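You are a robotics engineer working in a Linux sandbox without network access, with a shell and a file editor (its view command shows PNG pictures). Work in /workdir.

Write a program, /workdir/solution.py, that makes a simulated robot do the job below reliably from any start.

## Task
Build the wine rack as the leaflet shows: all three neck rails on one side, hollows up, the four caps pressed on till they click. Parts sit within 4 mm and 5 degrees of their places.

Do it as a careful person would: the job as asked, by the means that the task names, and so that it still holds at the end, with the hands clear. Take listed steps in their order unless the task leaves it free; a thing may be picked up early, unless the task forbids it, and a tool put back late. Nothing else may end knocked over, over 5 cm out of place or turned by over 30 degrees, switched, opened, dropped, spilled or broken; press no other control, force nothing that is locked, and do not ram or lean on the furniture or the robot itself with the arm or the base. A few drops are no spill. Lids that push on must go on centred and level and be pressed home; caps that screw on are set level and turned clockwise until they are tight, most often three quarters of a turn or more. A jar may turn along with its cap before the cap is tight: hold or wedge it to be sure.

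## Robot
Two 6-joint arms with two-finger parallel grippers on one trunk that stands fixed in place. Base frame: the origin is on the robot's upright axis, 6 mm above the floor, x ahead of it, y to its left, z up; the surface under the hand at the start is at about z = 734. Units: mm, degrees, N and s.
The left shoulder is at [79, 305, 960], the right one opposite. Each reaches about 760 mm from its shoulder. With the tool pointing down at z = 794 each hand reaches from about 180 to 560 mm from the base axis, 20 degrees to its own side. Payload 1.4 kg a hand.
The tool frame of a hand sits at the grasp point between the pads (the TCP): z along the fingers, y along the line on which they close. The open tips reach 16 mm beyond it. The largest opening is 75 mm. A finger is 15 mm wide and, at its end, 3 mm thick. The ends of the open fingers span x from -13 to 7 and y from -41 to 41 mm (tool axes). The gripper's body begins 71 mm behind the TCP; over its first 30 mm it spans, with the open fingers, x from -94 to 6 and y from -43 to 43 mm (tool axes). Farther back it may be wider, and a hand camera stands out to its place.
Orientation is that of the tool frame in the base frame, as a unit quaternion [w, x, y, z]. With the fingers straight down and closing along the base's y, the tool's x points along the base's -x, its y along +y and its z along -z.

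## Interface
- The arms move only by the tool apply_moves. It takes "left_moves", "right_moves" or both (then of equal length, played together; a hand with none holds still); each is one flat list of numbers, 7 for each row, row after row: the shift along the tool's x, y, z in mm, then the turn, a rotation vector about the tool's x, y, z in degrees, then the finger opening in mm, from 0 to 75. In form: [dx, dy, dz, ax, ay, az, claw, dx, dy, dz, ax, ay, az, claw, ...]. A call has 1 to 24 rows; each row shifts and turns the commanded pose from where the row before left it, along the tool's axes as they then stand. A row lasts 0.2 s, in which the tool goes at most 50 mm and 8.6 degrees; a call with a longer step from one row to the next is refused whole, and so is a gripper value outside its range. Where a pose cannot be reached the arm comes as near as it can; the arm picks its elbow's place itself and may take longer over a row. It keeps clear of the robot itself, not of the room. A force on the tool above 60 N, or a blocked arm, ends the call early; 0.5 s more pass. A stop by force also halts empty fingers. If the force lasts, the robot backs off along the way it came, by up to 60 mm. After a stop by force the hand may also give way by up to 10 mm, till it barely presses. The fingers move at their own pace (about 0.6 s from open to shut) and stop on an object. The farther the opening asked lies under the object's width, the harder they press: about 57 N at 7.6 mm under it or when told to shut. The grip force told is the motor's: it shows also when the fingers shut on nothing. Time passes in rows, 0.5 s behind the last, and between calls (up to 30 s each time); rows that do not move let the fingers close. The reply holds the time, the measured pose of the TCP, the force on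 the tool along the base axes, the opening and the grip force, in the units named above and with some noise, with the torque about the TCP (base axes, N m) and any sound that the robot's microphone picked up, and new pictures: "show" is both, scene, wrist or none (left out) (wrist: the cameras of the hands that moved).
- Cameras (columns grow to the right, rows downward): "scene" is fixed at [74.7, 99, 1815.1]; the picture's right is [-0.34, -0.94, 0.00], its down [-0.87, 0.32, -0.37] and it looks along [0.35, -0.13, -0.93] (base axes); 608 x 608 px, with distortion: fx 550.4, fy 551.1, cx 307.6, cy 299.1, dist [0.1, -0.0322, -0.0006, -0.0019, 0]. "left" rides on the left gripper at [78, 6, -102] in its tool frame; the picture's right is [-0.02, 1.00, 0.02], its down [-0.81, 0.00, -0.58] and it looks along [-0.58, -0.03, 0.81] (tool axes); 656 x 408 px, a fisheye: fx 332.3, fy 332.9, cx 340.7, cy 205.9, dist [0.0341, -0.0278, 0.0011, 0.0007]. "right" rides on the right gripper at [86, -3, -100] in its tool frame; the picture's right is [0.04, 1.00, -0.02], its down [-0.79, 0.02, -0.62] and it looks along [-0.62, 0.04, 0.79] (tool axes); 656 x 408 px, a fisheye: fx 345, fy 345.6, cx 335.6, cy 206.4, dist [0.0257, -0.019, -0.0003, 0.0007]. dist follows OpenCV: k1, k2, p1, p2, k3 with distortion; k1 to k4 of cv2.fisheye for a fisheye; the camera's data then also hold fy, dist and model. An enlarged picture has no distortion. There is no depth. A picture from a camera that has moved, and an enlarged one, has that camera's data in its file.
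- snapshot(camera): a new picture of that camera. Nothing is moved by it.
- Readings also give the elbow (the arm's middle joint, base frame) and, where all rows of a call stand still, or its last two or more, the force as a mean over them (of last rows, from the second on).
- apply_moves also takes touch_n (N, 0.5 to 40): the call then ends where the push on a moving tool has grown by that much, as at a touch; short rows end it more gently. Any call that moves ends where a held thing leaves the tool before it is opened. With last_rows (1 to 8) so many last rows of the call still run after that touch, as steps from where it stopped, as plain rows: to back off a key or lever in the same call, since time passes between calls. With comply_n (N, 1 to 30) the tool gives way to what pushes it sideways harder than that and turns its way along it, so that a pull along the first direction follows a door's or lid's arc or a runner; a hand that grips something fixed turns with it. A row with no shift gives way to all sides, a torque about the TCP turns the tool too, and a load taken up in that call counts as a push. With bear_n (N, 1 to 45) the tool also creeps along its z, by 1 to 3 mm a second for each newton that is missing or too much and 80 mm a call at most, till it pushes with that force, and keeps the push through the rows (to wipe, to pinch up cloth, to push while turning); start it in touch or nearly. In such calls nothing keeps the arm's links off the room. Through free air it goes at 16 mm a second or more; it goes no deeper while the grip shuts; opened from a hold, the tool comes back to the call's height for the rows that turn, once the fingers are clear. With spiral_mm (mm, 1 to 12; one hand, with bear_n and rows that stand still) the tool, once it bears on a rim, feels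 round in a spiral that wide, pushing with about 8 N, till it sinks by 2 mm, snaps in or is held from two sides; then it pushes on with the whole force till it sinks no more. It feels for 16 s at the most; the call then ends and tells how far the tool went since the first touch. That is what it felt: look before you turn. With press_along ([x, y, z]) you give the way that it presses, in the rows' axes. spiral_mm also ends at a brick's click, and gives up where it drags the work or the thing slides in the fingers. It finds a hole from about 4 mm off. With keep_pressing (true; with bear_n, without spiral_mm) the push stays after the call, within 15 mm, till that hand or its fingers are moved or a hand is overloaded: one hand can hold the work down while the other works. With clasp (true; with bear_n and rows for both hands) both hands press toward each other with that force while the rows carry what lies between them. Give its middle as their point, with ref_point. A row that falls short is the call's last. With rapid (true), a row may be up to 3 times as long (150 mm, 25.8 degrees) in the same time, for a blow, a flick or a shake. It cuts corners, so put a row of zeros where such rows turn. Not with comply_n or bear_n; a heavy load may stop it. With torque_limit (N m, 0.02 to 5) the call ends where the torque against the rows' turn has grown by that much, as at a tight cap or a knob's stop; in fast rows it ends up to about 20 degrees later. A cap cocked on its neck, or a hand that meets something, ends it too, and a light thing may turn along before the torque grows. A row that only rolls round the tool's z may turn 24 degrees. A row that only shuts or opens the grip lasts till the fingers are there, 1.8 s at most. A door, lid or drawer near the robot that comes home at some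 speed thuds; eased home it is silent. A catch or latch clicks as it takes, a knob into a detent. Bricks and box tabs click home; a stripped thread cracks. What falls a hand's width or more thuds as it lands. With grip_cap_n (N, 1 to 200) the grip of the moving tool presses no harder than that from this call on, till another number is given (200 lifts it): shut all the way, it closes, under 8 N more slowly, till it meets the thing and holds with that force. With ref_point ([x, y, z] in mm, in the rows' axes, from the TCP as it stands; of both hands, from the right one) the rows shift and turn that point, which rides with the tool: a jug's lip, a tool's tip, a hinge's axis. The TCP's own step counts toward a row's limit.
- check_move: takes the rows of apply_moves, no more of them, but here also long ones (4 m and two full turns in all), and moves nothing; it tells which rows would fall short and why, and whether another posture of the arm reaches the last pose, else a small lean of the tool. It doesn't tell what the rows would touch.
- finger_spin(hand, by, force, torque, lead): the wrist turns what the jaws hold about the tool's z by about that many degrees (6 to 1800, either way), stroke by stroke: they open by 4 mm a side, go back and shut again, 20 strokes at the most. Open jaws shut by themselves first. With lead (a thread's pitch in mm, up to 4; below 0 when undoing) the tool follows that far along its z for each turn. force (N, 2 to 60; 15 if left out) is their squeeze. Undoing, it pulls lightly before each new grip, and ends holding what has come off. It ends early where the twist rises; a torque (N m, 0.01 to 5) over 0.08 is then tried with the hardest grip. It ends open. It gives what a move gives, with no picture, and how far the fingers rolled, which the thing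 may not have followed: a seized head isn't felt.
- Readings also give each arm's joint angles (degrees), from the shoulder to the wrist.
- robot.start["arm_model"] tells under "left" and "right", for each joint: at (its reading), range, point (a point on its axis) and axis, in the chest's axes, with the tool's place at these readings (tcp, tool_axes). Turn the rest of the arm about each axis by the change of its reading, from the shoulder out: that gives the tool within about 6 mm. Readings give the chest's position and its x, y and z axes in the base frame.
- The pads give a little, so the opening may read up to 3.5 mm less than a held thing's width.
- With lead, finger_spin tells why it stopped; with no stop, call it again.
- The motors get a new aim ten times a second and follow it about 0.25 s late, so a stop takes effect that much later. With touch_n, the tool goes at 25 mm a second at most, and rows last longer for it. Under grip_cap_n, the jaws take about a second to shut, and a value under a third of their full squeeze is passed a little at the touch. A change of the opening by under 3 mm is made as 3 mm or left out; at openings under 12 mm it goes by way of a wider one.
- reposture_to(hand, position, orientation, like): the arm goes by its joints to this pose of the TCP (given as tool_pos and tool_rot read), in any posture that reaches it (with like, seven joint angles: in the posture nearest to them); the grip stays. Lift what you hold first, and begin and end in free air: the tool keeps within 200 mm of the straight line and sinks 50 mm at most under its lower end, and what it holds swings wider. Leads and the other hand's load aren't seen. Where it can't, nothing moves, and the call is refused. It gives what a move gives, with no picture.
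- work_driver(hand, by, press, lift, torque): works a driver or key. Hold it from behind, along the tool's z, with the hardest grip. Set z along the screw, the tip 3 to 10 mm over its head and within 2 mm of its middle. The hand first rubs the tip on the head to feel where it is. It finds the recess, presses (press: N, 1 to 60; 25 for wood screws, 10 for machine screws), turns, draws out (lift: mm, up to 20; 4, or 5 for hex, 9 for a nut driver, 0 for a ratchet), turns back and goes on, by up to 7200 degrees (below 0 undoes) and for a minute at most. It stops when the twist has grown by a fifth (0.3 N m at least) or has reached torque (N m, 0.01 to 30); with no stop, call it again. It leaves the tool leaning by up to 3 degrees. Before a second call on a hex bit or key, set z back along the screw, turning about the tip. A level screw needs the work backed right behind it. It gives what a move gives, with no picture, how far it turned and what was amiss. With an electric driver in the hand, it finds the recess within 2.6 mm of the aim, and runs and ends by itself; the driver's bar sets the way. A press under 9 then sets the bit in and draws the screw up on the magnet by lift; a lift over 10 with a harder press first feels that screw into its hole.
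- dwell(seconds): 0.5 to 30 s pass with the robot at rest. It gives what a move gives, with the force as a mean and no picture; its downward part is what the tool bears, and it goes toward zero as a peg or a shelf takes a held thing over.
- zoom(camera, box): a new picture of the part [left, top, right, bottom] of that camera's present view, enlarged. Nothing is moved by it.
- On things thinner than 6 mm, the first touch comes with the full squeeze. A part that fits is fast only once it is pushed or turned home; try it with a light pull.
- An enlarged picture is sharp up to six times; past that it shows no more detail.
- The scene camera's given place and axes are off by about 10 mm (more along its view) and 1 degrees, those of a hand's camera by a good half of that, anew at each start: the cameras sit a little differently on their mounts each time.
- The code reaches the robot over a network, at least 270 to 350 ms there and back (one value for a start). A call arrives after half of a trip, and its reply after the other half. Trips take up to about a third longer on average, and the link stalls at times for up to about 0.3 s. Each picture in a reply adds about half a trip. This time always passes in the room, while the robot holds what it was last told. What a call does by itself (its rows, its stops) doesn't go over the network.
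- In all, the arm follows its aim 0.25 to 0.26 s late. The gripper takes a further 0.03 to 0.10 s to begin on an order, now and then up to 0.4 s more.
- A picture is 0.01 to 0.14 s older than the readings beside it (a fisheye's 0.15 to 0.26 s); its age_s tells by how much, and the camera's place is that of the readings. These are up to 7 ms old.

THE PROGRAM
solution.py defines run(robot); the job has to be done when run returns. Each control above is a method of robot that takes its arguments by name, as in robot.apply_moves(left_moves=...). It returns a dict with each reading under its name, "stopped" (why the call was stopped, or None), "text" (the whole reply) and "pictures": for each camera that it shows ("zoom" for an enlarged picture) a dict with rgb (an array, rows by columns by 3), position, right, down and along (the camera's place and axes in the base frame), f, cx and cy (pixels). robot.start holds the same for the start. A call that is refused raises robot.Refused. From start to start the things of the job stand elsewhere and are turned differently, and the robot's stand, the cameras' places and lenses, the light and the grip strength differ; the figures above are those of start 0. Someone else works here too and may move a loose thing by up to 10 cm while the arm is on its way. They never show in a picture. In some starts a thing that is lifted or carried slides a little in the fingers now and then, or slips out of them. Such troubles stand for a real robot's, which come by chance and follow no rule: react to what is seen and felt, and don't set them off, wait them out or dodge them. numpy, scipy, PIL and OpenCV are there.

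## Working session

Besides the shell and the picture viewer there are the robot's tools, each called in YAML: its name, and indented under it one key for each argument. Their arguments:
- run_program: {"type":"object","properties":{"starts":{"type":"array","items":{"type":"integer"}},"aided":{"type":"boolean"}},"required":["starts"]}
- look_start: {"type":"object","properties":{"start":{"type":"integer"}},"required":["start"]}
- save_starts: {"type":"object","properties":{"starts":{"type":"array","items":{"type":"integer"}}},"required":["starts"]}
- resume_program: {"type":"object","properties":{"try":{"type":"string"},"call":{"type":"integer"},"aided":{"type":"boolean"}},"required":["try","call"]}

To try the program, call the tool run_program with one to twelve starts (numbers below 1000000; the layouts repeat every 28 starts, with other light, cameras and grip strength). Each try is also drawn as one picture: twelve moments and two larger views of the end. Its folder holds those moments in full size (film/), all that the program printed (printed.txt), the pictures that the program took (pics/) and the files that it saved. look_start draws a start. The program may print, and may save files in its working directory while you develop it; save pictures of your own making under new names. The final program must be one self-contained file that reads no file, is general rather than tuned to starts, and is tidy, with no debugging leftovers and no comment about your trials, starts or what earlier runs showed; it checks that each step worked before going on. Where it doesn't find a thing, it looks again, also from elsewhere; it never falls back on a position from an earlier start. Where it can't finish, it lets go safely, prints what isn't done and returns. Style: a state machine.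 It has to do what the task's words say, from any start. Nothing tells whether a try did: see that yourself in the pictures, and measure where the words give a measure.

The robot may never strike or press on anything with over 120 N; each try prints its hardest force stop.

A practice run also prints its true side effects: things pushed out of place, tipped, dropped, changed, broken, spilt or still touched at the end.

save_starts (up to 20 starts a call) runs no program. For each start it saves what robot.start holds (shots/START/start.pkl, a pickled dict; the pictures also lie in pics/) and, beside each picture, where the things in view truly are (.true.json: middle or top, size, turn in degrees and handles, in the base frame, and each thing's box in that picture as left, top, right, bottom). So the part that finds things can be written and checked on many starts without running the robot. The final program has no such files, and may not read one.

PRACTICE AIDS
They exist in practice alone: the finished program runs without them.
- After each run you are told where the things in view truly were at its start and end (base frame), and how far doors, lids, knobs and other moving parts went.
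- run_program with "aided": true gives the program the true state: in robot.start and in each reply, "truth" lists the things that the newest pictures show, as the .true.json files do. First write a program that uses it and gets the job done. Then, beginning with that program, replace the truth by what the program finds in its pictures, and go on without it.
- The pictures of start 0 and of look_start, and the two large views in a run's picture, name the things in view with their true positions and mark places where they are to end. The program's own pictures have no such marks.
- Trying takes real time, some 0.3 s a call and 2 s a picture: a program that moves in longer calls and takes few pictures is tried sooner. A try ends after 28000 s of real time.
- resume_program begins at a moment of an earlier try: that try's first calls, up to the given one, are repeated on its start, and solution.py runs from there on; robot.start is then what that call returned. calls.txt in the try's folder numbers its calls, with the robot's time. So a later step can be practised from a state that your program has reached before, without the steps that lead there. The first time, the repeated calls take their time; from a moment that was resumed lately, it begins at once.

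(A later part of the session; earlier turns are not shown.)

```bash
cd /workdir && cat src/40_world.py
```

```text
# ---------------------------------------------------------------- the estimate of the world

TABLE_HEIGHT = 735.
SCALE, TABLE = 0, 1

# What is unknown about each arm, with its spread before any picture is taken.
ARM_UNKNOWNS = {
    'offset': [1.8, 1.2, 2, 2.8, 2.5, 2],       # of each joint's reading
    'sag': [.1, .3, .6, .8],                    # of joints 2 to 5, degrees for each N m
    'play': [.11],                              # of joint 1, which no weight holds to one side
    'foot': [2, 2, 2, .5, .8, 0],
    'tool': [.7, .7, 1, .3, .3, 0],
    'mount': [5, 5, 8, .6, .6, .6],             # of the camera
    'drift': [.4, .4, .4, .08, .08, .08],       # whatever else changes with the posture
}
FADING = {'play': 40, 'drift': 200}             # mm of travel after which these are new
ON_TABLE = np.array([1, 1, 0, 0, 0, .5])    # how a thing can shift on the table
IN_FINGERS = np.array([1, .1, 1, .1, 1.5, .1])      # and how between the pads


@dataclass(eq=False)
class Part:
    kind: str
    states: slice
    holder: object = 'table'    # 'table', the side of a hand, or the base
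    anchor: np.ndarray = None   # the pose in the holder's frame, which the states correct
    troubles: int = 0


@dataclass
class Outline:
    """The edge pieces that a picture should show, one row for each."""
    owner: np.ndarray       # index of the part; the fingers come last
    uv: np.ndarray
    direction: np.ndarray
    length: np.ndarray      # pixels
    bounding: np.ndarray
    jacobian: np.ndarray    # of uv by the states


class World:
    """Kalman filter over the kit's scale, the table's height, the arms' errors and the parts' poses."""

    def __init__(self, readings):
        self.x, self.cov = np.zeros(0), np.zeros((0, 0))
        self.extend([.05, 12])
        self.arm = {side: {name: self.extend(spread) for name, spread in ARM_UNKNOWNS.items()} for side in SIDES}
        self.readings, self.mounts, self.table_redness, self.parts = dict(readings), {}, {}, []
        self.random = np.random.default_rng(0)

    def extend(self, spread):
        n = len(self.x)
        self.x, self.cov = np.r_[self.x, np.zeros(len(spread))], np.pad(self.cov, (0, len(spread)))
        self.cov[n:, n:] = np.diag(np.square(spread))
        return slice(n, len(self.x))

    @property
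    def scale(self):
        return 1 + self.x[SCALE]

    @property
    def table(self):
        return TABLE_HEIGHT + self.x[TABLE]

    def moved(self, side, reading):
        """Takes a hand's new reading; errors that belong to the old posture fade."""
        step = untwist(inv(self.readings[side]) @ reading)
        self.readings[side] = reading
        for name, travel in FADING.items():
            states, keep = self.arm[side][name], np.exp(-(norm(step[:3]) + 3 * norm(step[3:])) / travel)
            self.x[states] *= keep
            self.cov[states] *= keep
            self.cov[:, states] *= keep
            self.cov[states, states] += np.diag(np.square(ARM_UNKNOWNS[name])) * (1 - keep ** 2)

    def joint_errors(self, side, q):
        arm, errors = self.arm[side], np.zeros_like(q)
        errors[..., :1], errors[..., 1:5] = self.x[arm['play']], self.x[arm['sag']] * weight_torques(side, q)
        return errors + self.x[arm['offset']]

    def arm_ends(self, side):
        """The errors of an arm's foot and of its tool, as poses."""
        arm, foot = self.arm[side], shift(*FOOT[side])
        return foot @ twist(self.x[arm['foot']]) @ inv(foot), twist(self.x[arm['tool']] + self.x[arm['drift']])

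    def links(self, side, q):
        """Where the joints and the tool truly are when the joints read q."""
        foot, tool = self.arm_ends(side)
        links = [foot @ T for T in links_at(side, q + self.joint_errors(side, q))]
        return links[:6] + [links[6] @ tool]

    def joints(self, side, poses):
        """What the joints read when the tool is truly at these poses."""
        foot, tool = self.arm_ends(side)
        q = joints_for(side, inv(foot) @ poses @ inv(tool))
        return q - self.joint_errors(side, q - self.joint_errors(side, q))

    def hand_frame(self, side, reading):
        """The true pose of a tool that reads so, and its screw for each state."""
        arm, q, J = self.arm[side], joints_for(side, reading), np.zeros((6, len(self.x)))
        links = self.links(side, q)
        points, axes = joint_axes(links)
        screws = np.c_[np.cross(points, axes), axes].T * RAD
        J[:, arm['offset']], J[:, arm['play']] = screws, screws[:, :1]
        J[:, arm['sag']] = screws[:, 1:5] * weight_torques(side, q)
        J[:, arm['foot']] = adjoint(shift(*FOOT[side]))
        J[:, arm['tool']] = J[:, arm['drift']] = adjoint(links[6])
        return links[6], J

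    def hand(self, side):
        return self.hand_frame(side, self.readings[side])[0]

    def mount(self, side):
        return self.mounts[side] @ twist(self.x[self.arm[side]['mount']])

    def part_frame(self, part):
        """The pose of a part, and its screw for each state."""
        anchor = part.anchor
        if part.holder == 'table':
            T, J = shift(z=self.table), np.zeros((6, len(self.x)))
            J[2, TABLE] = 1
        elif part.holder in SIDES:
            T, J = self.hand_frame(part.holder, self.readings[part.holder])
        else:
            T, J = self.part_frame(part.holder)
            J[:3, SCALE] += T[:3, :3] @ anchor[:3, 3]
            anchor = scaled(anchor, self.scale)
        T = T @ anchor @ twist(self.x[part.states])
        J[:, part.states] = adjoint(T)
        return T, J

    def pose(self, part):
        return self.part_frame(part)[0]

    def add(self, kind, pose, spread):
        part = Part(kind, self.extend([0] * 6))
        self.parts.append(part)
        self.lay(part, pose, spread)
        return part

    def lay(self, part, pose, spread):
        self.attach(part, 'table', shift(z=-self.table) @ pose)
        self.loosen(part, spread)

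    def attach(self, part, holder, anchor):
        part.holder, part.anchor = holder, anchor
        self.x[part.states] = self.cov[part.states] = self.cov[:, part.states] = 0

    def loosen(self, part, spread, frame=None):
        """The part may have moved by this spread: along the base's axes, or in the given frame."""
        pose = self.pose(part)
        A = inv(adjoint(pose)) @ adjoint(shift(*pose[:3, 3]) if frame is None else frame) * spread
        self.cov[part.states, part.states] += A @ A.T

    def fuse(self, part, twin):
        """Takes two estimates of one part to be the same."""
        for noise in (25, .01):
            (A, by_part), (B, by_twin) = self.part_frame(part), self.part_frame(twin)
            J = inv(adjoint(A)) @ (by_part - by_twin)
            gain = self.cov @ J.T @ inv(J @ self.cov @ J.T + noise * np.eye(6))
            self.x += gain @ untwist(inv(A) @ B @ turn('z', 180 * (A[:3, 0] @ B[:3, 0] < 0)))
            self.cov -= gain @ J @ self.cov

    def grip(self, part):
        """The pose of the tool that holds a part, in the part's frame."""
        return inv(part.anchor @ twist(self.x[part.states]))

    def resting(self, but=None):
        """The kind and the pose of each part that is not in a hand."""
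        return [(part.kind, self.pose(part)) for part in self.parts if part is not but and part.holder not in SIDES]

    def distance(self, points, things, limit=70.):
        """How far the points are from the nearest of these things, up to a limit."""
        flat = points.reshape(-1, 3)
        distance, (x, y, z) = np.full(len(flat), limit), flat.T.copy()
        for kind, pose in things:
            box = carry(pose, SHAPES[kind].box * self.scale)
            low, high = box.min(0) - limit, box.max(0) + limit
            near = np.flatnonzero((x > low[0]) & (x < high[0]) & (y > low[1]) & (y < high[1]) & (z < high[2]))
            local = carry(inv(pose), flat[near]) / self.scale
            for solid in SHAPES[kind].solids:
                distance[near] = np.minimum(distance[near], solid.distance(local) * self.scale)
        return distance.reshape(points.shape[:-1])

    def hidden(self, eye, points):
        hidden = hidden_by([SHELF], eye - SHELF_PLACE, points - SHELF_PLACE)
        for part in self.parts:
            into = inv(self.pose(part))
            hidden |= hidden_by(SHAPES[part.kind].solids, carry(into, eye) / self.scale, carry(into, points) / self.scale)
        return hidden

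    def outline(self, view):
        """Puts the view at its estimated pose and lists the edges that it should show.

        While no part is known these are the fingers' edges, which tell where the camera sits.
        """
        hand, by_hand = self.hand_frame(view.side, view.reading)
        view.pose = hand @ self.mount(view.side)
        eye, by_camera = view.pose[:3, 3], by_hand.copy()
        by_camera[:, self.arm[view.side]['mount']] = adjoint(view.pose)
        bodies = [(SHAPES[part.kind].edges, self.scale, *self.part_frame(part)) for part in self.parts]
        if not bodies:
            bodies.append((finger_edges(view.gap), 1, hand, by_hand))
        rows = []
        for index, (edges, scale, T, _) in enumerate(bodies):
            shown, bounding = visible_pieces(edges, carry(inv(T), eye) / scale, view.focal[0])
            arm, piece = np.moveaxis(edges[shown, :2] @ T[:3, :3].T, 1, 0)
            rows.append(np.c_[np.full(len(arm), index), bounding[shown], T[:3, 3] + scale * arm, scale * piece,
                              arm * (index < len(self.parts))])
        rows = np.concatenate(rows)
        rows[:, 4] = np.maximum(rows[:, 4], self.table + 1)     # the foot of a part is lost in its shadow
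        keep = view.lookup(view.open, view.project(rows[:, 2:5]))
        keep[keep] = ~self.hidden(eye, rows[keep, 2:5])
        rows = rows[keep | (rows[:, 0] == len(self.parts))]
        owner, points = rows[:, 0].astype(int), rows[:, 2:5]
        uv = view.project(points)
        by_point = np.stack([view.project(points + .01 * axis) - uv for axis in (X, Y, Z)], -1) * 100
        piece = (by_point @ rows[:, 5:8, None])[..., 0]
        by_screw = np.concatenate([by_point, np.cross(points[:, None], by_point)], -1)
        jacobian = np.zeros((len(uv), 2, len(self.x)))
        for index, body in enumerate(bodies):
            jacobian[owner == index] = by_screw[owner == index] @ (body[3] - by_camera)
        jacobian[..., SCALE] += (by_point @ rows[:, 8:11, None])[..., 0]
        return Outline(owner, uv, unit(piece), norm(piece), rows[:, 1] > 0, jacobian)

    def rough_fit(self, view, outline):
        """Searches the likely states for those that lay the outline on edges of the picture."""
        weight = outline.length * (.3 + outline.bounding)
        weight /= np.sqrt(np.bincount(outline.owner, weight))[outline.owner]
        pieces = self.random.choice(len(weight), 300, p=weight / weight.sum())
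        J = outline.jacobian[pieces].reshape(-1, len(self.x))
        values, vectors = np.linalg.eigh(self.cov)
        root = vectors * np.sqrt(np.maximum(values, 0))
        root = root @ np.linalg.svd(J @ root, full_matrices=False)[2][:12].T
        best = np.zeros((1, 12))
        for width in (1.3, .7, .4, .25, .15, .08):
            tries = best[self.random.integers(len(best), size=800)] + width * self.random.normal(size=(800, 12))
            tries = np.r_[best, tries]
            uv = outline.uv[pieces] + (tries @ (J @ root).T).reshape(len(tries), -1, 2)
            score = view.edge_support(uv, outline.direction[pieces], True).mean(1) - .002 * (tries ** 2).sum(1)
            best = tries[np.argsort(-score)[:20]]
        self.x = self.x + root @ best[0]

    def prepare(self, view):
        """Tells a view where it was taken, and which pixels show the hand and the bare table."""
        view.pose = self.hand_frame(view.side, view.reading)[0] @ self.mount(view.side)
        view.mask_hand(self.mount(view.side))
        view.bare = ndimage.binary_erosion(view.redness < self.table_redness[view.side])

    def observe(self, view, doubt=0):
        """Fits the states to a picture, with so many times more drift than usual. Gives its agreement."""
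        self.moved(view.side, view.reading)
        drift = self.arm[view.side]['drift']
        self.cov[drift, drift] += np.diag(np.square(ARM_UNKNOWNS['drift'])) * doubt ** 2
        prior, information, blur = self.x.copy(), np.zeros_like(self.cov), None
        for final in (2, .8, .6, .6):
            outline = self.outline(view)
            if len(outline.uv) < 10:
                break
            if blur is None:
                spread = np.sqrt(((outline.jacobian[::3] @ self.cov) * outline.jacobian[::3]).sum((1, 2)))
                blur = np.clip(np.percentile(spread, 98) * .7, 1, view.focal[0] / 100)
                if blur > view.focal[0] / 140:
                    self.rough_fit(view, outline)
                    outline = self.outline(view)
            information = self.settle(view, outline, prior, blur, min(blur, final))
            blur = min(blur, final)
        self.cov = np.linalg.solve(np.eye(len(prior)) + self.cov @ information, self.cov)
        self.cov = (self.cov + self.cov.T) / 2
        return self.agreement(view)

    def track(self, view, part):
        """Observes a view, letting a part have shifted ever farther till it fits. Gives the agreement."""
        self.moved(view.side, view.reading)
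        prior, fits = (self.x, self.cov), []
        spread, frame = (IN_FINGERS, self.hand(part.holder)) if part.holder in SIDES else (ON_TABLE, None)
        for doubt, times in enumerate((1, 4, 12)):
            self.x, self.cov = (values.copy() for values in prior)
            self.loosen(part, times * spread, frame)
            agreement = self.observe(view, 2 * doubt)
            fits.append((agreement[part][1] - .06 * doubt, self.x, self.cov, agreement))
            if agreement[part][1] > .8 or agreement[part][0] < 30:
                break
        _, self.x, self.cov, agreement = max(fits, key=lambda fit: fit[0])
        return agreement

    def settle(self, view, outline, prior, first_blur, last_blur):
        """Draws the outline onto the edges near it, ever more choosily. Gives the information gained."""
        offset, trust = view.edges_across(outline.uv, outline.direction, round(2.5 * first_blur + 1))
        J = np.einsum('ni,nij->nj', outline.direction[:, ::-1] * (-1, 1), outline.jacobian)
        used = np.flatnonzero(J.any(0))
        J, start, link = J[:, used], self.x[used], self.cov[:, used]
        worth = np.minimum(outline.length, 12) * (.5 + .5 * outline.bounding) / 5
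        worth /= np.sqrt(1 + np.bincount(outline.owner, worth) / 100)[outline.owner]
        for blur in np.geomspace(first_blur, last_blur, 6):
            near = trust * np.exp(-.5 * ((offset - (J @ (self.x[used] - start))[:, None]) / blur) ** 2)
            total = near.sum(1) + 1e-9
            weight = worth * total / (total + .25) * min(1, 1.5 / blur) ** 2
            H = J.T @ (J * weight[:, None])
            pull = J.T @ (weight * (near * offset).sum(1) / total) + H @ (start - prior[used])
            self.x = prior + link @ np.linalg.solve(np.eye(len(used)) + H @ link[used], pull)
        information = np.zeros_like(self.cov)
        information[np.ix_(used, used)] = H
        return information

    def agreement(self, view):
        """For each part: the pixels of outline that the picture should show, and the share that it does."""
        outline, n = self.outline(view), len(self.parts) + 1
        if not len(outline.uv):
            return {part: (0, 0) for part in self.parts}
        offset, trust = view.edges_across(outline.uv, outline.direction, 3)
        found = ((np.abs(offset) < .6 + view.focal[0] / 800) & (trust > .25)).any(1)
        weight = outline.length * (.5 + .5 * outline.bounding)
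        length, good = np.bincount(outline.owner, weight, n), np.bincount(outline.owner, weight * found, n)
        return {part: (length[i], good[i] / max(length[i], 1)) for i, part in enumerate(self.parts)}
```

```bash
cd /workdir && cat src/50_find.py src/70_arms.py
```

```text
# ---------------------------------------------------------------- finding the parts

CELL = 3.
MAP = np.stack(np.meshgrid(np.arange(60, 1020, CELL), np.arange(-690, 900, CELL), indexing='ij'), -1)
HOLDER_HEIGHT = 8.                          # of the plate that the uprights come on


def table_redness(views):
    """The redness under which one camera shows the table, its least red large area."""
    counts, bins = np.histogram(np.concatenate([view.redness[view.open] for view in views]), 150, (-1.2, .3))
    counts = ndimage.gaussian_filter1d(counts.astype(float), 3)
    peaks = (counts == ndimage.maximum_filter1d(counts, 15)) & (counts > .15 * counts.max())
    return bins[np.argmax(peaks)] + .13


def cover_map(world, views, height):
    """For each cell: 0 where bare table shows, 1 where only unknown things do, NaN where nothing does."""
    points = np.dstack([MAP, np.full(MAP.shape[:2], world.table + height)]).astype(np.float32)
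    shown = [view.lookup(view.open * (1 + view.bare.astype(np.uint8)), view.project(points)) for view in views]
    cover = np.where(np.max(shown, 0) == 2, 0, np.nan).astype(np.float32)
    cover[MAP[..., 0] < SHELF.high[0] + 20] = np.nan
    for value, code in ((0, 2), (1, 1)):
        for view, codes in zip(views, shown):
            ask = np.isnan(cover) & (codes == code)
            ask[ask] = ~world.hidden(view.pose[:3, 3], points[ask])
            cover[ask] = value
    return cover


def on_map(values, points):
    i = np.clip((points[..., :2] - MAP[0, 0]) / CELL + .5, 0, np.array(values.shape) - 1).astype(int)
    return values[i[..., 0], i[..., 1]]


def distance_to(cells):
    """Signed distance of each cell from a region of the map."""
    outer, inner = (cv2.distanceTransform(c.astype(np.uint8), cv2.DIST_L2, 5) for c in (~cells, cells))
    return CELL * np.clip(outer - inner, -1e3, 1e3)


def box_mean(image, length, width, yaw):
    """The mean of a map over a turned rectangle round each cell."""
    n = int(np.hypot(length, width) / 2 / CELL)
    offsets = CELL * np.stack(np.mgrid[-n:n + 1, -n:n + 1], -1) @ turn('z', yaw)[:2, :2]
    kernel = (np.abs(offsets) <= (length / 2, width / 2)).all(-1).astype(np.float32)
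    return cv2.filter2D(image, -1, kernel / kernel.sum())


def footprints(cover, size, yaws, rim):
    """For each yaw and cell: the cover inside a rectangle of this size, and in a band round it."""
    inner, tight, wide = (np.array([box_mean(cover, *(size + extra), yaw) for yaw in yaws])
                          for extra in (-rim, rim, 3 * rim))
    share = float(np.prod(size + rim) / np.prod(size + 3 * rim))
    return inner, (wide - share * tight) / (1 - share)


def edge_score(kind, poses, scale, views, pieces, smeared):
    """For each pose of a part: how much of its outline lies on edges of the pictures."""
    edges = SHAPES[kind].edges
    found = expected = 0
    for view in views:
        in_camera = inv(view.pose) @ poses
        eyes = -(in_camera[:, None, :3, 3] @ in_camera[:, :3, :3])[:, 0] / scale
        shown, bounding = visible_pieces(edges, eyes, view.focal[0])
        sums = np.cumsum(shown * (.5 + .5 * bounding) * norm(edges[:, 1]))
        ends = sums[len(edges) - 1::len(edges)]
        lengths = np.diff(ends, prepend=0)
        picks = np.searchsorted(sums, ends[:, None] - lengths[:, None] * (np.arange(pieces) + .5) / pieces)
        middle, step = (edges[:, k][picks % len(edges)] * scale for k in (0, 1))
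        uv = view.pixels(carry(in_camera, middle))
        direction = view.pixels(carry(in_camera, middle + unit(step))) - uv
        weight = view.lookup(view.open, uv) * norm(direction) / pieces
        found += (weight * view.edge_support(uv, direction, smeared)).sum(1)
        expected += weight.sum(1)
    return found / (expected + .1)


def climb(world, kind, pose, views):
    """Nudges a pose on the table to where its outline fits best. Gives the score and the pose."""
    for width in (5, 2, 1.2, .7, .35):
        x, y, yaw = np.c_[np.zeros(3), width * world.random.normal(size=(3, 40))]
        if width > 2 and kind not in ROUND:
            (x, y), yaw = 2 * x * pose[:2, :1], 0
        tries = shift(*pose[:2, 3]) @ shift(x, y) @ turn('z', yaw / 2) @ shift(*-pose[:2, 3]) @ pose
        score = edge_score(kind, tries, world.scale, views, 100, width > 1.5)
        pose = tries[score.argmax()]
    return score.max(), pose


def guess_base(world, view):
    """The large rectangle with bare table round it that is most like the base: score and pose."""
    yaws = np.arange(0, 180, 6)
    cover = np.nan_to_num(cover_map(world, [view], BOARD), nan=.55)
    inside, around = footprints(cover, SHAPES['base'].size[:2] * world.scale, yaws, 24)
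    score = (2 * inside - around - 1)[:, ::2, ::2]
    k, i, j = np.unravel_index(np.argsort(-score, axis=None)[:1500], score.shape)
    poses = shift(*MAP[2 * i, 2 * j].T, world.table) @ turn('z', yaws[k])
    score = score[k, i, j] + edge_score('base', poses, world.scale, [view], 80, True)
    return score.max(), poses[score.argmax()]


def search(world, kinds, views, cover, lift=0.):
    """Yields (score, pose, kind) for parts of these kinds on the covered cells, the clearest first."""
    size = SHAPES[kinds[0]].size[:2] * world.scale
    yaws = np.arange(0, 180, 180 if kinds[0] in ROUND else 3)
    inside, around = footprints(np.nan_to_num(cover, nan=.8), size, yaws, 8)
    k, i, j = np.nonzero((inside > .88) & ((around < .85) | (lift > 0)))
    some = np.argsort(around[k, i, j] + world.random.random(len(k)))[:20000]
    poses = shift(*MAP[i[some], j[some]].T, world.table + lift) @ turn('z', yaws[k[some]])
    poses = poses[world.distance(poses[:, :3, 3] + 10 * Z, world.resting()) > 7]
    score = np.concatenate([[]] + [edge_score(kinds[0], poses[n:n + 2000], world.scale, views, 24, True)
                                   for n in range(0, len(poses), 2000)])
    while len(poses):
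        best = score.argmax()
        fit = max(((*climb(world, kind, poses[best], views), kind) for kind in kinds), key=lambda f: f[0])
        yield fit
        apart = (np.abs(carry(inv(fit[1]), poses[:, :3, 3])[:, :2]) > .9 * size).any(1)
        apart[best] = False
        poses, score = poses[apart], score[apart]


class Room:
    """Distance maps of what is not a part: the table's rim, the uprights' holder, and tall things."""

    def __init__(self, cover, uprights):
        regions, _ = ndimage.label(distance_to(cover == 0) < -8)
        sizes = np.bincount(regions.ravel())
        bare = MAP[(regions > 0) & (sizes[regions] > .05 * sizes[1:].max())]
        corners = cv2.boxPoints(cv2.minAreaRect(bare.astype(np.float32)))
        middles = (corners + np.roll(corners, 1, 0)) / 2
        normals = unit(middles - corners.mean(0))
        beyond = MAP @ normals.T - (middles * normals).sum(1) - 8
        self.rim = -beyond.max(-1)
        large = distance_to(distance_to((cover == 1) & (self.rim > 0)) < -33) < 38
        cells = np.zeros(cover.shape, bool)
        for place in uprights:
            cells |= norm(MAP - place[:2]) < 75
        self.holder = distance_to(ndimage.binary_opening(cells & (cover != 0) & (self.rim > 0), np.ones((15, 15))))
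        self.tall = np.minimum(distance_to(large & (cover != 0) & ~cells), 30 - beyond[..., normals[:, 1].argmax()])


def calibrate_cameras(world, views):
    """Fits the fingers in the mean of each camera's pictures, where all else is washed out."""
    for side in SIDES:
        own = [view for view in views if view.side == side]
        mean = copy.copy(own[0])
        mean.rgb, mean.gap = np.mean([view.rgb for view in own], 0), np.mean([view.gap for view in own])
        world.mounts[side] = inv(mean.reading) @ mean.pose
        world.observe(mean)
        for view in own:
            view.mask_hand(world.mount(side))
        world.table_redness[side] = table_redness(own)
        for view in own:
            world.prepare(view)


def find_base(world, views):
    """Finds the base with each hand's camera, and by it the errors of both arms. None if it doesn't show."""
    twins = []
    for side in SIDES:
        world.parts.clear()
        guesses = sorted(((*guess_base(world, view), view) for view in views if view.side == side),
                         key=lambda guess: -guess[0])
        twins.append(world.add('base', guesses[0][1], 25 * ON_TABLE))
        for doubt, (_, _, view) in itertools.product((12, 4), guesses):
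            world.observe(view, doubt)
    world.fuse(*twins)
    for side in SIDES:
        length, share = np.transpose([world.observe(view)[twins[1]] for view in views if view.side == side])
        if length @ share <= .6 * length.sum():
            return None
    return twins[1]


def lacking(world, kinds):
    return sum(KIT[kind] for kind in kinds) - sum(part.kind in kinds for part in world.parts)


def find_parts(world, views, known_room=None):
    """Adds the parts of the kit that are still lacking and show in the views. Gives the room round them."""
    for kinds in (RAILS, ('upright',), ('side tie',), ('cap',), ()):
        cover = cover_map(world, views, 4)
        room = known_room or Room(cover, [world.pose(part)[:3, 3] for part in world.parts if part.kind == 'upright'])
        if not lacking(world, kinds):
            continue
        lift = HOLDER_HEIGHT * (kinds == ('upright',))
        cover[(room.rim < -10) | (room.tall < 5) & (kinds[0] in ('side tie', 'cap'))] = 0
        if lift:
            cover *= cover_map(world, views, SLEEVE)
        fits = itertools.islice(search(world, kinds, views, cover, lift), lacking(world, kinds) + 3)
        for score, pose, kind in sorted(fits, key=lambda fit: -fit[0]):
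            if score > .42 and lacking(world, (kind,)):
                world.add(kind, pose, 1.5 * ON_TABLE + np.array([0, 0, 1, .4, .4, 0]) * (lift > 0))
    return room
# ---------------------------------------------------------------- driving the arms

class Trouble(Exception):
    """A step did not go as planned."""


def miss(a, b):
    """How far two poses are apart: mm, with a degree counting as two."""
    return norm(untwist(inv(a) @ b) * (1, 1, 1, 2, 2, 2))


class Arms:
    """Sends rows to the robot, and keeps track of what each hand was told and what it reads."""

    def __init__(self, robot, world):
        self.robot, self.world, self.reply = robot, world, robot.start
        self.command = dict(world.readings)
        self.opening = {side: 75. for side in SIDES}

    def gap(self, side):
        return self.reply[side + '_finger_gap']

    def force(self, side):
        return np.array(self.reply.get(side + '_mean force', self.reply[side + '_force']))

    def send(self, paths, rest=2, **options):
        """Leads the command of each given hand through its poses, one to a row."""
        rows = {}
        for side, poses in paths.items():
            poses = [self.command[side], *poses]
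            steps = [untwist(inv(a) @ b) for a, b in zip(poses, poses[1:])] + [np.zeros(6)] * rest
            rows[side] = np.c_[steps, np.full(len(steps), self.opening[side])]
            self.command[side] = poses[-1]
        for chunk in np.array_split(np.arange(len(steps)), -(-len(steps) // 24)):
            self.reply = self.robot.apply_moves(
                **{side + '_moves': rows[side][chunk].ravel().tolist() for side in rows}, **options)
            for side in SIDES:
                self.world.moved(side, read_pose(self.reply, side))
            why = self.reply['stopped'] or ('out of reach' in self.reply['text'] and 'a pose was out of reach')
            if why:
                self.command.update({side: self.world.readings[side] for side in paths})
                raise Trouble(why)

    def reading_at(self, side, poses):
        """What a tool reads when it truly is at these poses."""
        q = self.world.joints(side, poses)
        if not np.isfinite(q).all():
            raise Trouble('a pose is out of reach')
        return links_at(side, q)[6]

    def follow(self, side, postures):
        """Takes the joints through these postures, halting briefly at each."""
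        rows = []
        for a, b in zip(postures, postures[1:]):
            n = int(max(np.abs(b - a) @ JOINT_TRAVEL / 32, np.abs(b - a).sum() / 8)) + 2
            rows += [*np.linspace(a, b, n + 1)[1:], b]
        poses = links_at(side, np.array(rows))[6]
        self.send({side: [*between(self.command[side], poses[0], 40), *poses[1:]]})

    def move(self, side, goal, step=10):
        """Moves a hand's command by what is left to the goal, in rows of this step."""
        left = inv(self.world.readings[side]) @ self.reading_at(side, goal)
        self.send({side: between(self.command[side], self.command[side] @ left, step)})

    def steer(self, side, goal, tolerance=1.2):
        """Moves again and again, as the joints' friction leaves each move a little short."""
        for _ in range(5):
            if miss(self.world.hand(side), goal) > tolerance:
                self.move(side, goal)

    def relax(self, *sides):
        """Tells the hands to stay where they are, so that they stop pushing."""
        for side in sides:
            self.send({side: between(self.command[side], self.world.readings[side], 5)})

    def set_fingers(self, opening, *sides):
        if any(abs(self.opening[side] - opening) > 1 for side in sides):
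            self.opening.update(dict.fromkeys(sides, float(opening)))
            self.send({side: [] for side in sides}, rest=4)

    def view(self, side):
        """What the hand's camera shows, once the arm is at rest."""
        self.send({side: []}, show='wrist')
        return View(side, self.reply['pictures'][side], self.reply)
```

```bash
cd /workdir && cat src/60_plan.py
```

```text
# ---------------------------------------------------------------- planning

HOVER = 11.     # between a held part and what it is about to meet
DETOUR = 16.    # the cost of putting a part down and taking it anew
NEVER = 1e3     # the cost of what can't be done

# How each kind is held: the height of the pinch on the part, the part's width there,
# how far from the fingertips the pinch lies, and the height at which the pinched sides end.
HOLDS = {'neck rail': (20, 22, 13, 34), 'bottle rail': (20, 22, 13, 34), 'upright': (92, 12, 13, 126),
         'side tie': (7, 22, 6, 12), 'cap': (9, 26, 7, 19), 'base': (48, 12, 13, 74)}
BY_PEG = {'upright': 145, 'base': 55}   # kinds held by a peg, and the headroom that they need


def opening_for(kind, scale):
    return HOLDS[kind][1] * scale + 16


def lean_of(grip):
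    return np.degrees(np.abs(np.arcsin(grip[..., 2, 1])))


def backed_off(tools, distance, upward):
    return shift(z=distance) @ tools if upward else tools @ shift(z=-distance)


def grips_for(kind, scale, awkward=False):
    """Poses of the tool in a part's frame, and what each costs. Awkward ones serve only to fetch it."""
    height, width, depth, top = HOLDS[kind] * np.array([scale, scale, 1, scale])
    tilts, leans, places = np.arange(-35, 41, 5), [0], [0, -45, 45] if kind in BARS else [0]
    if kind in BY_PEG:
        tilts = np.arange(-35, 61, 5)
    elif awkward:
        tilts, leans = np.arange(-45, 51, 5), np.arange(-40, 41, 4 if kind == 'cap' else 8)
        places = [0] if kind == 'cap' else (SHAPES[kind].size[0] / 2 - 35) * np.array([0, -1, 1])
    tilt, lean, along = grid(tilts, leans, places)
    height = height - 7 * (kind in RAILS) * (np.abs(along) == 45)     # under a hollow
    grips = (shift(along * scale, 0, height) @ turn('x', lean) @ tool_pose(0, 0, 0, 0, tilt)
             @ shift(.36 * depth - .5, 0, depth - FINGER[0, 0]))
    tip = carry(grips, finger_corners(1, 0)[0, :2])[..., 2].min(1)
    slope = np.tan(np.radians(np.abs(lean)))
    lift = np.maximum(0, np.maximum(2.5, 1 + (width / 2 + 5) * slope) - tip)
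    grips = shift(0, -lift * np.sign(lean) * slope, lift) @ grips
    cost = ((tilt - 10) / 30) ** 2 + np.abs(lean) / 2 + np.abs(along) / 20
    pinches = tip + lift + width / 2 * slope < top - 3
    return grips[pinches], cost[pinches]


def squared(kind, grip):
    """The grip as it becomes when the closing pads have pushed the part square between them."""
    across = unit(grip[:3, 1] * (kind not in BARS, 1, 0))
    grip = grip.copy()
    grip[:3, :3] = Rotation.align_vectors(across, grip[:3, 1])[0].as_matrix() @ grip[:3, :3]
    return shift(*-(grip[:3, 3] @ across) * across) @ grip


def turns_of(kind):
    """The turns about its upright axis that leave a part, or a peg of the base, the same to the fingers."""
    return turn('z', np.arange(0, 360, 180 if kind in BARS else 20))


def hand_balls(gap, mount):
    """Balls that fill the fingers, the gripper and the camera: x, y, z and radius in the tool frame."""
    balls = [(x, y, -86, 16) for x in (-78, -55, -32, -10) for y in (-28, 0, 28)]
    balls += [(-44, 0, z, 33) for z in (-115, -140, -166)]
    balls += [(*carry(mount, (0, 0, -10)), 23), (45, 0, -125, 18), (10, 0, -125, 18)]
    for z in (14.5, 9, 2, -6, -15, -26, -38, -52, -66):
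        front, rear, thick = (np.interp(-z, -FINGER[:, 0], FINGER[:, k]) for k in (1, 2, 3))
        balls += [(x, sign * (gap + thick) / 2, z, thick / 2)
                  for x in np.linspace(front - thick / 3, rear + thick / 3, 3) for sign in (-1, 1)]
    return np.array(balls)


def part_balls(kind, scale):
    """Balls that fill a part, in its own frame."""
    size = SHAPES[kind].size * scale
    radius = min(size) / 2
    x, y, z = grid(*(np.linspace(radius, length - radius, round(length / 20)) - length / 2 for length in size))
    return np.c_[x, y, z + size[2] / 2, np.full(len(x), max(radius, 11))]


@dataclass
class Errand:
    """One hand takes a part to its seat, or to a spot on the table on the way there."""
    cost: float
    side: str
    part: Part
    grip: np.ndarray    # the tool in the part's frame
    turn: np.ndarray    # the part in the frame of the seat or the spot
    seat: Seat
    spot: np.ndarray = None

    def __lt__(self, other):
        return self.cost < other.cost


@dataclass
class Slide:
    """Both hands slide the base through the poses of a sweep, once the blockers are out of its way."""
    sweep: np.ndarray
    blockers: list
    grips: dict


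class Planner:
    """Finds grips, spots and ways that the arms can reach without touching anything."""

    def __init__(self, world, room, steps):
        self.world, self.room, self.steps = world, room, steps
        self.seats, self.slide = sum(steps, []), None

    def body(self, side, q, gap, held=None):
        """The middles and radii of balls that fill an arm at each of the postures q."""
        links, balls = self.world.links(side, q), hand_balls(gap, self.world.mount(side))
        if held:
            load = part_balls(held.kind, self.world.scale)
            load[:, :3] = carry(inv(self.world.grip(held)), load[:, :3])
            balls = np.r_[balls, load]
        arm = np.concatenate([np.linspace(a[:, :3, 3], b[:, :3, 3], n, False, axis=1)
                              for a, b, n in zip(links[1:], links[2:], (5, 6, 2))], 1)
        return np.concatenate([carry(links[6], balls[:, :3]), arm], 1), np.r_[balls[:, 3], [LINK_RADIUS] * 13]

    def other_arm(self, side):
        other, = set(SIDES) - {side}
        return self.body(other, joints_for(other, self.world.readings[other])[None], 40)

    @staticmethod
    def apart(one, other):
        """The gap between two arms' bodies, judged by their large balls and their fingertips."""
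        (a, r), (b, s) = ((points[:, (radii > 15) | (radii < 2)], radii[(radii > 15) | (radii < 2)])
                          for points, radii in (one, other))
        squares = (a ** 2).sum(2)[:, :, None] + (b ** 2).sum(2)[:, None] - 2 * a @ np.swapaxes(b, 1, 2)
        return (np.sqrt(squares) - r[:, None] - s).min((1, 2))

    def clearance(self, side, q, gap, things, held=None):
        """For each posture: the least room round the arm. Fingertips may come close to the table."""
        points, radii = self.body(side, q, gap, held)
        height = points[..., 2] - self.world.table
        distance = np.min([self.world.distance(points, things), SHELF.distance(points - SHELF_PLACE),
                           height + 12 * (radii < 4), np.maximum(on_map(self.room.holder, points), height - 35),
                           on_map(self.room.tall, points) + np.minimum(.2 * height, 25)], 0)
        hand = radii < LINK_RADIUS
        for pedestal in PEDESTALS:
            distance[:, hand] = np.minimum(distance[:, hand], pedestal.distance(points[:, hand]))
        return np.minimum((distance - radii).min(1), self.apart((points, radii), self.other_arm(side)) - 15)

    def strain(self, side, tools, lift):
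        """The joints at each tool pose and on the way up or back from it, and the cost of nearing their limits."""
        q = self.world.joints(side, backed_off(tools[..., None, :, :], np.array([0, .3, 1]) * (lift or 50), lift))
        room = joint_room(q).min(-1)
        cost = (np.maximum(0, 14 - room) / 8) ** 2 + (q[..., 0, 4] / 40) ** 2 + (q[..., 0, 5] / 120) ** 2
        return q, np.where(room > 2, cost, NEVER)

    def access(self, side, kind, poses, grips, things, lift=None):
        """For each pose of a part and each grip: the cost of getting there, and the part's best turn."""
        turns = turns_of(kind)
        q, cost = self.strain(side, poses[:, None, None] @ turns @ grips[:, None], lift or BY_PEG.get(kind))
        reached = cost < NEVER
        if reached.any():
            room = self.clearance(side, q[reached].reshape(-1, 6), opening_for(kind, self.world.scale), things)
            room = room.reshape(-1, 3).min(1)
            cost[reached] += np.where(room > 2, (np.maximum(0, 14 - room) / 6) ** 2, NEVER)
        return cost.min(2), turns[cost.argmin(2)]

    def seat_pose(self, seat):
        """Where a seat is, or will be once the base has been slid."""
        base = self.slide.sweep[-1] if self.slide else self.world.pose(self.world.parts[0])
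        return base @ scaled(seat.anchor, self.world.scale)

    def seat_lift(self, seat):
        return seat.depth * self.world.scale + HOVER

    def rack(self, seats):
        """The things that will fill these seats."""
        return [(seat.kind, self.seat_pose(seat)) for seat in seats]

    def open_seats(self):
        """The empty seats of the first step that isn't done."""
        return next(filter(None, ([seat for seat in step if not seat.part] for step in self.steps)), [])

    def surroundings(self, seat):
        """What will stand about when the step of this seat begins."""
        if seat in self.open_seats() and not self.slide:
            return self.world.resting()
        earlier = itertools.takewhile(lambda step: seat not in step, self.steps)
        return self.rack([Seat('base', np.eye(4), 0), *itertools.chain(*earlier)])

    def placing(self, side, seat, grips, ghosts=()):
        poses, things = self.seat_pose(seat)[None], self.surroundings(seat) + list(ghosts)
        cost, turns = self.access(side, seat.kind, poses, grips, things, self.seat_lift(seat))
        return cost[0], turns[0]

    def picking(self, side, part, grips, things):
        """The cost of each grip on a part, stirred up by chance once the part has given trouble."""
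        cost, turns = self.access(side, part.kind, self.world.pose(part)[None], grips, things)
        return cost[0] + self.world.random.uniform(0, 3 * part.troubles, len(grips)), turns[0]

    def direct(self, parts, seats):
        """For each of these like seats of one step, and each part: the best errand straight from one to the other."""
        grips, price = grips_for(seats[0].kind, self.world.scale)
        things, errands = self.surroundings(seats[0]) + self.rack(seats), {}
        for side in SIDES:
            places = {seat: self.placing(side, seat, grips) for seat in seats}
            for part in parts:
                pick, starts = self.picking(side, part, grips, things)
                for seat, (place, ends) in places.items():
                    cost = pick + place + price
                    i = cost.argmin()
                    errands.setdefault((seat, part), []).append(
                        Errand(cost[i], side, part, starts[i] @ grips[i], ends[i] @ inv(starts[i]), seat))
        return [[min(errands[seat, part]) for part in parts] for seat in seats]

    def spots(self, part):
        """Poses on the table that are free for a part, with a cost for being cramped."""
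        world = self.world
        things = world.resting(but=part) + self.rack(seat for seat in self.seats if not seat.part)
        things += [('base', pose) for pose in (self.slide.sweep if self.slide else ())]
        x, y, yaw = world.random.uniform((200, -480, 0), (600, 620, 180), (8000, 3)).T
        poses = shift(x, y, world.table) @ turn('z', yaw)
        points = carry(poses, part_balls(part.kind, world.scale)[:, :3])
        room = np.min([world.distance(points, things), on_map(self.room.rim, points) + 5]
                      + [on_map(values, points) - 10 for values in (self.room.holder, self.room.tall)], 0).min(1)
        some = np.flatnonzero(room > 26)[:120 if part.kind in ROUND else 500]
        return poses[some], np.maximum(0, 50 - room[some]) / 10

    def detour(self, part, seat):
        """The best errand to a spot that brings a part nearer to going into its seat; None if there is none."""
        kind, world, errands = part.kind, self.world, []
        things, (spots, cramped) = world.resting(but=part), self.spots(part)
        grips, price = grips_for(kind, world.scale)
        later, now = {}, {}
        for side in SIDES:
            place = price + self.placing(side, seat, grips)[0]
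            fit = np.argsort(place)[:3]
            later[side], now[side] = ((self.access(side, kind, spots, grips[fit], about)[0] + place[fit]).min(1) + cramped
                                      for about in (things + self.surroundings(seat), things))
        for side, other in itertools.permutations(SIDES) if len(spots) else ():
            onward = np.min([*later.values(), now[other] + DETOUR], 0)
            if part.holder == 'table':
                grips, price = grips_for(kind, world.scale, awkward=True)
                pick, starts = self.picking(side, part, grips, things)
                holds = [(pick[i] + price[i], starts[i] @ grips[i]) for i in np.argsort(pick + price)[:6] if pick[i] < NEVER]
            else:
                holds = [(0, world.grip(part))] * (part.holder == side)
            for cost, grip in holds:
                put, ends = self.access(side, kind, spots, (grip if part.holder == side else squared(kind, grip))[None], things)
                i = (put[:, 0] + onward).argmin()
                errands.append(Errand(cost + put[i, 0] + onward[i], side, part, grip, ends[i, 0], seat, spots[i]))
        return min((errand for errand in errands if errand.cost < NEVER), default=None)

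    def clear_away(self, part):
        return self.detour(part, next(seat for seat in self.seats if seat.kind == part.kind and not seat.part))

    def share_out(self):
        """Allots the loose parts to the empty seats, those near the rack to the early ones. Gives the direct errands."""
        world, errands = self.world, []
        for kind in SHAPES:
            parts = [part for part in world.parts[1:] if part.holder == 'table' and part.kind == kind]
            steps = filter(None, ([seat for seat in step if seat.kind == kind and not seat.part] for step in self.steps))
            table = [row for seats in steps for row in self.direct(parts, seats)]
            if parts and table:
                cost = [[min(errand.cost, DETOUR) + norm((world.pose(errand.part) - self.seat_pose(errand.seat))[:2, 3])
                         / (100 + errand.seat.anchor[2, 3]) for errand in row] for row in table]
                errands += [table[i][j] for i, j in zip(*linear_sum_assignment(cost))]
        return errands

    def next_errand(self):
        """What to do next; None if nothing can be done. Detours come first, as the growing rack blocks them."""
        errands, seats = self.share_out(), self.open_seats()
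        for errand in errands:
            if errand.cost > DETOUR and (detour := self.detour(errand.part, errand.seat)) and detour < errand:
                return detour

        def hemmed_in(errand):
            grips, others = grips_for(errand.seat.kind, self.world.scale)[0], self.rack(set(seats) - {errand.seat})
            return self.placing(errand.side, errand.seat, grips, others)[0].min()

        return max((errand for errand in errands if errand.seat in seats and errand.cost < NEVER), key=hemmed_in, default=None)

    def stand_cost(self, bases):
        """How hard the top seats are to reach for each pose of the base, with a little for changing hands."""
        cost, steps, scale = np.zeros(len(bases)), self.steps, self.world.scale
        for k, seat in ((k, seat) for k in (-2, -3, -1) for seat in steps[k]):
            grips, price = grips_for(seat.kind, self.world.scale)
            tools = (scaled(seat.anchor, scale) @ turns_of(seat.kind)[:, None] @ grips).reshape(-1, 4, 4)
            costs, below = [], [(lower.kind, scaled(lower.anchor, scale)) for lower in sum(steps[:k], [])]
            for side in SIDES:
                balls = hand_balls(40, self.world.mount(side))
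                room = self.world.distance(carry(tools, balls[:, :3]), below)
                fit = np.flatnonzero((room - balls[:, 3]).min(1) > 5)
                fit = fit[np.resize(grips[:, 0, 2] > .15, len(tools))[fit] | (seat.kind in BARS)][::-2]
                strain = self.strain(side, bases[cost < NEVER, None] @ tools[fit], self.seat_lift(seat))[1]
                costs.append((strain + np.resize(price, len(tools))[fit]).min(1) + ((side == 'left') != (seat.kind in RAILS)))
            cost[cost < NEVER] += np.min(costs, 0)
        return cost

    def plan_slide(self):
        """Settles where the base should stand to have all seats in reach, and how to get it there."""
        world, base = self.world, self.world.parts[0]
        start = world.pose(base)
        moves = world.random.uniform((290, -100, -50), (470, 330, 50), (16000, 3)) - (*start[:2, 3], 0)
        moves[0] = 0
        x, y, yaw = np.moveaxis(np.linspace(0, moves, 7, axis=1), 2, 0)
        sweeps = shift(x, y) @ start @ turn('z', yaw)
        plan = np.transpose(grid(np.linspace(-.5, .5, 7), np.linspace(-.5, .5, 5), [0])) * SHAPES['base'].size
        points = carry(sweeps[:, 1:], plan * world.scale)
        room = np.minimum(on_map(self.room.holder, points), on_map(self.room.tall, points)).min(2)
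        overhang = np.maximum(0, -on_map(self.room.rim, points[:, -1]).min(1))
        possible = (room > np.linspace(6, 25, 6)).all(1) & (overhang < 35) & (points[:, -1, :, 0].min(1) > 195)
        possible[0] = True
        sweeps, cost = sweeps[possible][:1500], (overhang / 8 + norm(moves * (.01, .01, .04)) + 4 * moves.any(1))[possible][:1500]
        met = np.array([SHAPES['base'].solids[0].distance(
            carry(inv(sweeps[:, 1:]) @ world.pose(part), part_balls(part.kind, world.scale)[:, :3]) / world.scale
        ).min((1, 2)) < 21 for part in world.parts[1:]])
        met[:, 0] = False
        cost += 3 * met.sum(0) + self.stand_cost(sweeps[:, -1])
        for i in itertools.takewhile(lambda i: i > 0 and cost[i] < NEVER, np.argsort(cost)[:40]):
            blockers = list(itertools.compress(world.parts[1:], met[:, i]))
            things = [(part.kind, world.pose(part)) for part in world.parts[1:] if part not in blockers]
            self.slide = Slide(sweeps[i], blockers, self.two_hands(sweeps[i, ::2], things))
            if self.slide.grips and all(map(self.clear_away, blockers)):
                return
        self.slide = None

    def two_hands(self, sweep, things):
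        """For each hand a grip on a peg of the base that serves all along the sweep; None if there is none."""
        grips, price = (values[7::2] for values in grips_for('base', self.world.scale))
        pegs = shift(*np.transpose(CORNERS) * self.world.scale)
        grips = (pegs[:, None, None] @ turns_of('base')[:, None] @ grips).reshape(-1, 4, 4)
        options = []
        for side in SIDES:
            q, cost = self.strain(side, sweep @ grips[:, None], BY_PEG['base'])
            cost = cost.max(1) + np.resize(price, len(cost))
            for i, pose in enumerate(sweep):
                fit = np.flatnonzero(cost < NEVER)
                cost[fit] += NEVER * (self.clearance(side, q[fit, i, 0], 40, things + [('base', pose)]) < 10)
            options.append([(cost[i], grips[i], self.body(side, q[i, :, ::2].reshape(-1, 6), 40))
                            for i in np.flatnonzero(cost < NEVER)])
        for left, right in sorted(itertools.product(*options), key=lambda pair: pair[0][0] + pair[1][0])[:3000]:
            if self.apart(left[2], right[2]).min() > 30:
                return {'left': left[1], 'right': right[1]}
        return None

    def way(self, side, goal, gap, held=None):
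        """Postures between which the joints can go straight, from here to a pose of the tool."""
        world, things = self.world, self.world.resting()
        ends = np.array([world.hand(side), goal])
        steps = shift(z=np.arange(0, 250, 30))[:, None]
        aside = shift(*world.random.uniform((-90, -90, 0), (90, 90, 70), (40, 3)).T)[:, None]
        raised = world.joints(side, np.r_[steps @ ends, ends @ inv(steps[1:4]), aside @ ends])
        if not np.isfinite(raised[0]).all():
            raise Trouble('a pose is out of reach')
        radius, z, tilt, share, roll = world.random.uniform((150, 830, 0, -.2, -.3), (500, 1150, 60, 1.2, 1.3), (150, 5)).T
        extra = joints_for(side, tool_pose(FOOT[side][0] + radius, FOOT[side][1], z, 0, tilt))
        extra[:, [0, 5]] = raised[0, 0, [0, 5]] + np.c_[share, roll] * (raised[0, 1] - raised[0, 0])[[0, 5]]
        nodes = np.r_[raised.reshape(-1, 6)[2:], extra]
        nodes = np.r_[raised[0], nodes[joint_room(nodes) > 1]]
        tight = np.minimum(self.clearance(side, raised[0], gap, things, held) - 1.5, 6)

        def free(q):
            away = np.maximum(0, norm((q[:, None] - raised[0]) * JOINT_TRAVEL) - 90)
            return self.clearance(side, q, gap, things, held) > np.minimum((tight + .15 * away).min(1), 20)

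        nodes = nodes[free(nodes) | (np.arange(len(nodes)) < 2)]
        lengths = norm((nodes[:, None] - nodes) * JOINT_TRAVEL) + 30
        checked = set()
        for _ in range(2000):
            before = dijkstra(lengths, indices=1, return_predecessors=True)[1]
            if before[0] < 0:
                break
            path = [0]
            while path[-1] != 1:
                path.append(before[path[-1]])
            for i, j in set(zip(path, path[1:])) - checked:
                checked.add((i, j))
                if not free(np.linspace(nodes[i], nodes[j], int(lengths[i, j] / 12) + 1)[1:-1]).all():
                    lengths[i, j] = lengths[j, i] = np.inf
            if np.isfinite(lengths[path[:-1], path[1:]]).all():
                return nodes[path]
        raise Trouble('there is no clear way for the arm')
```

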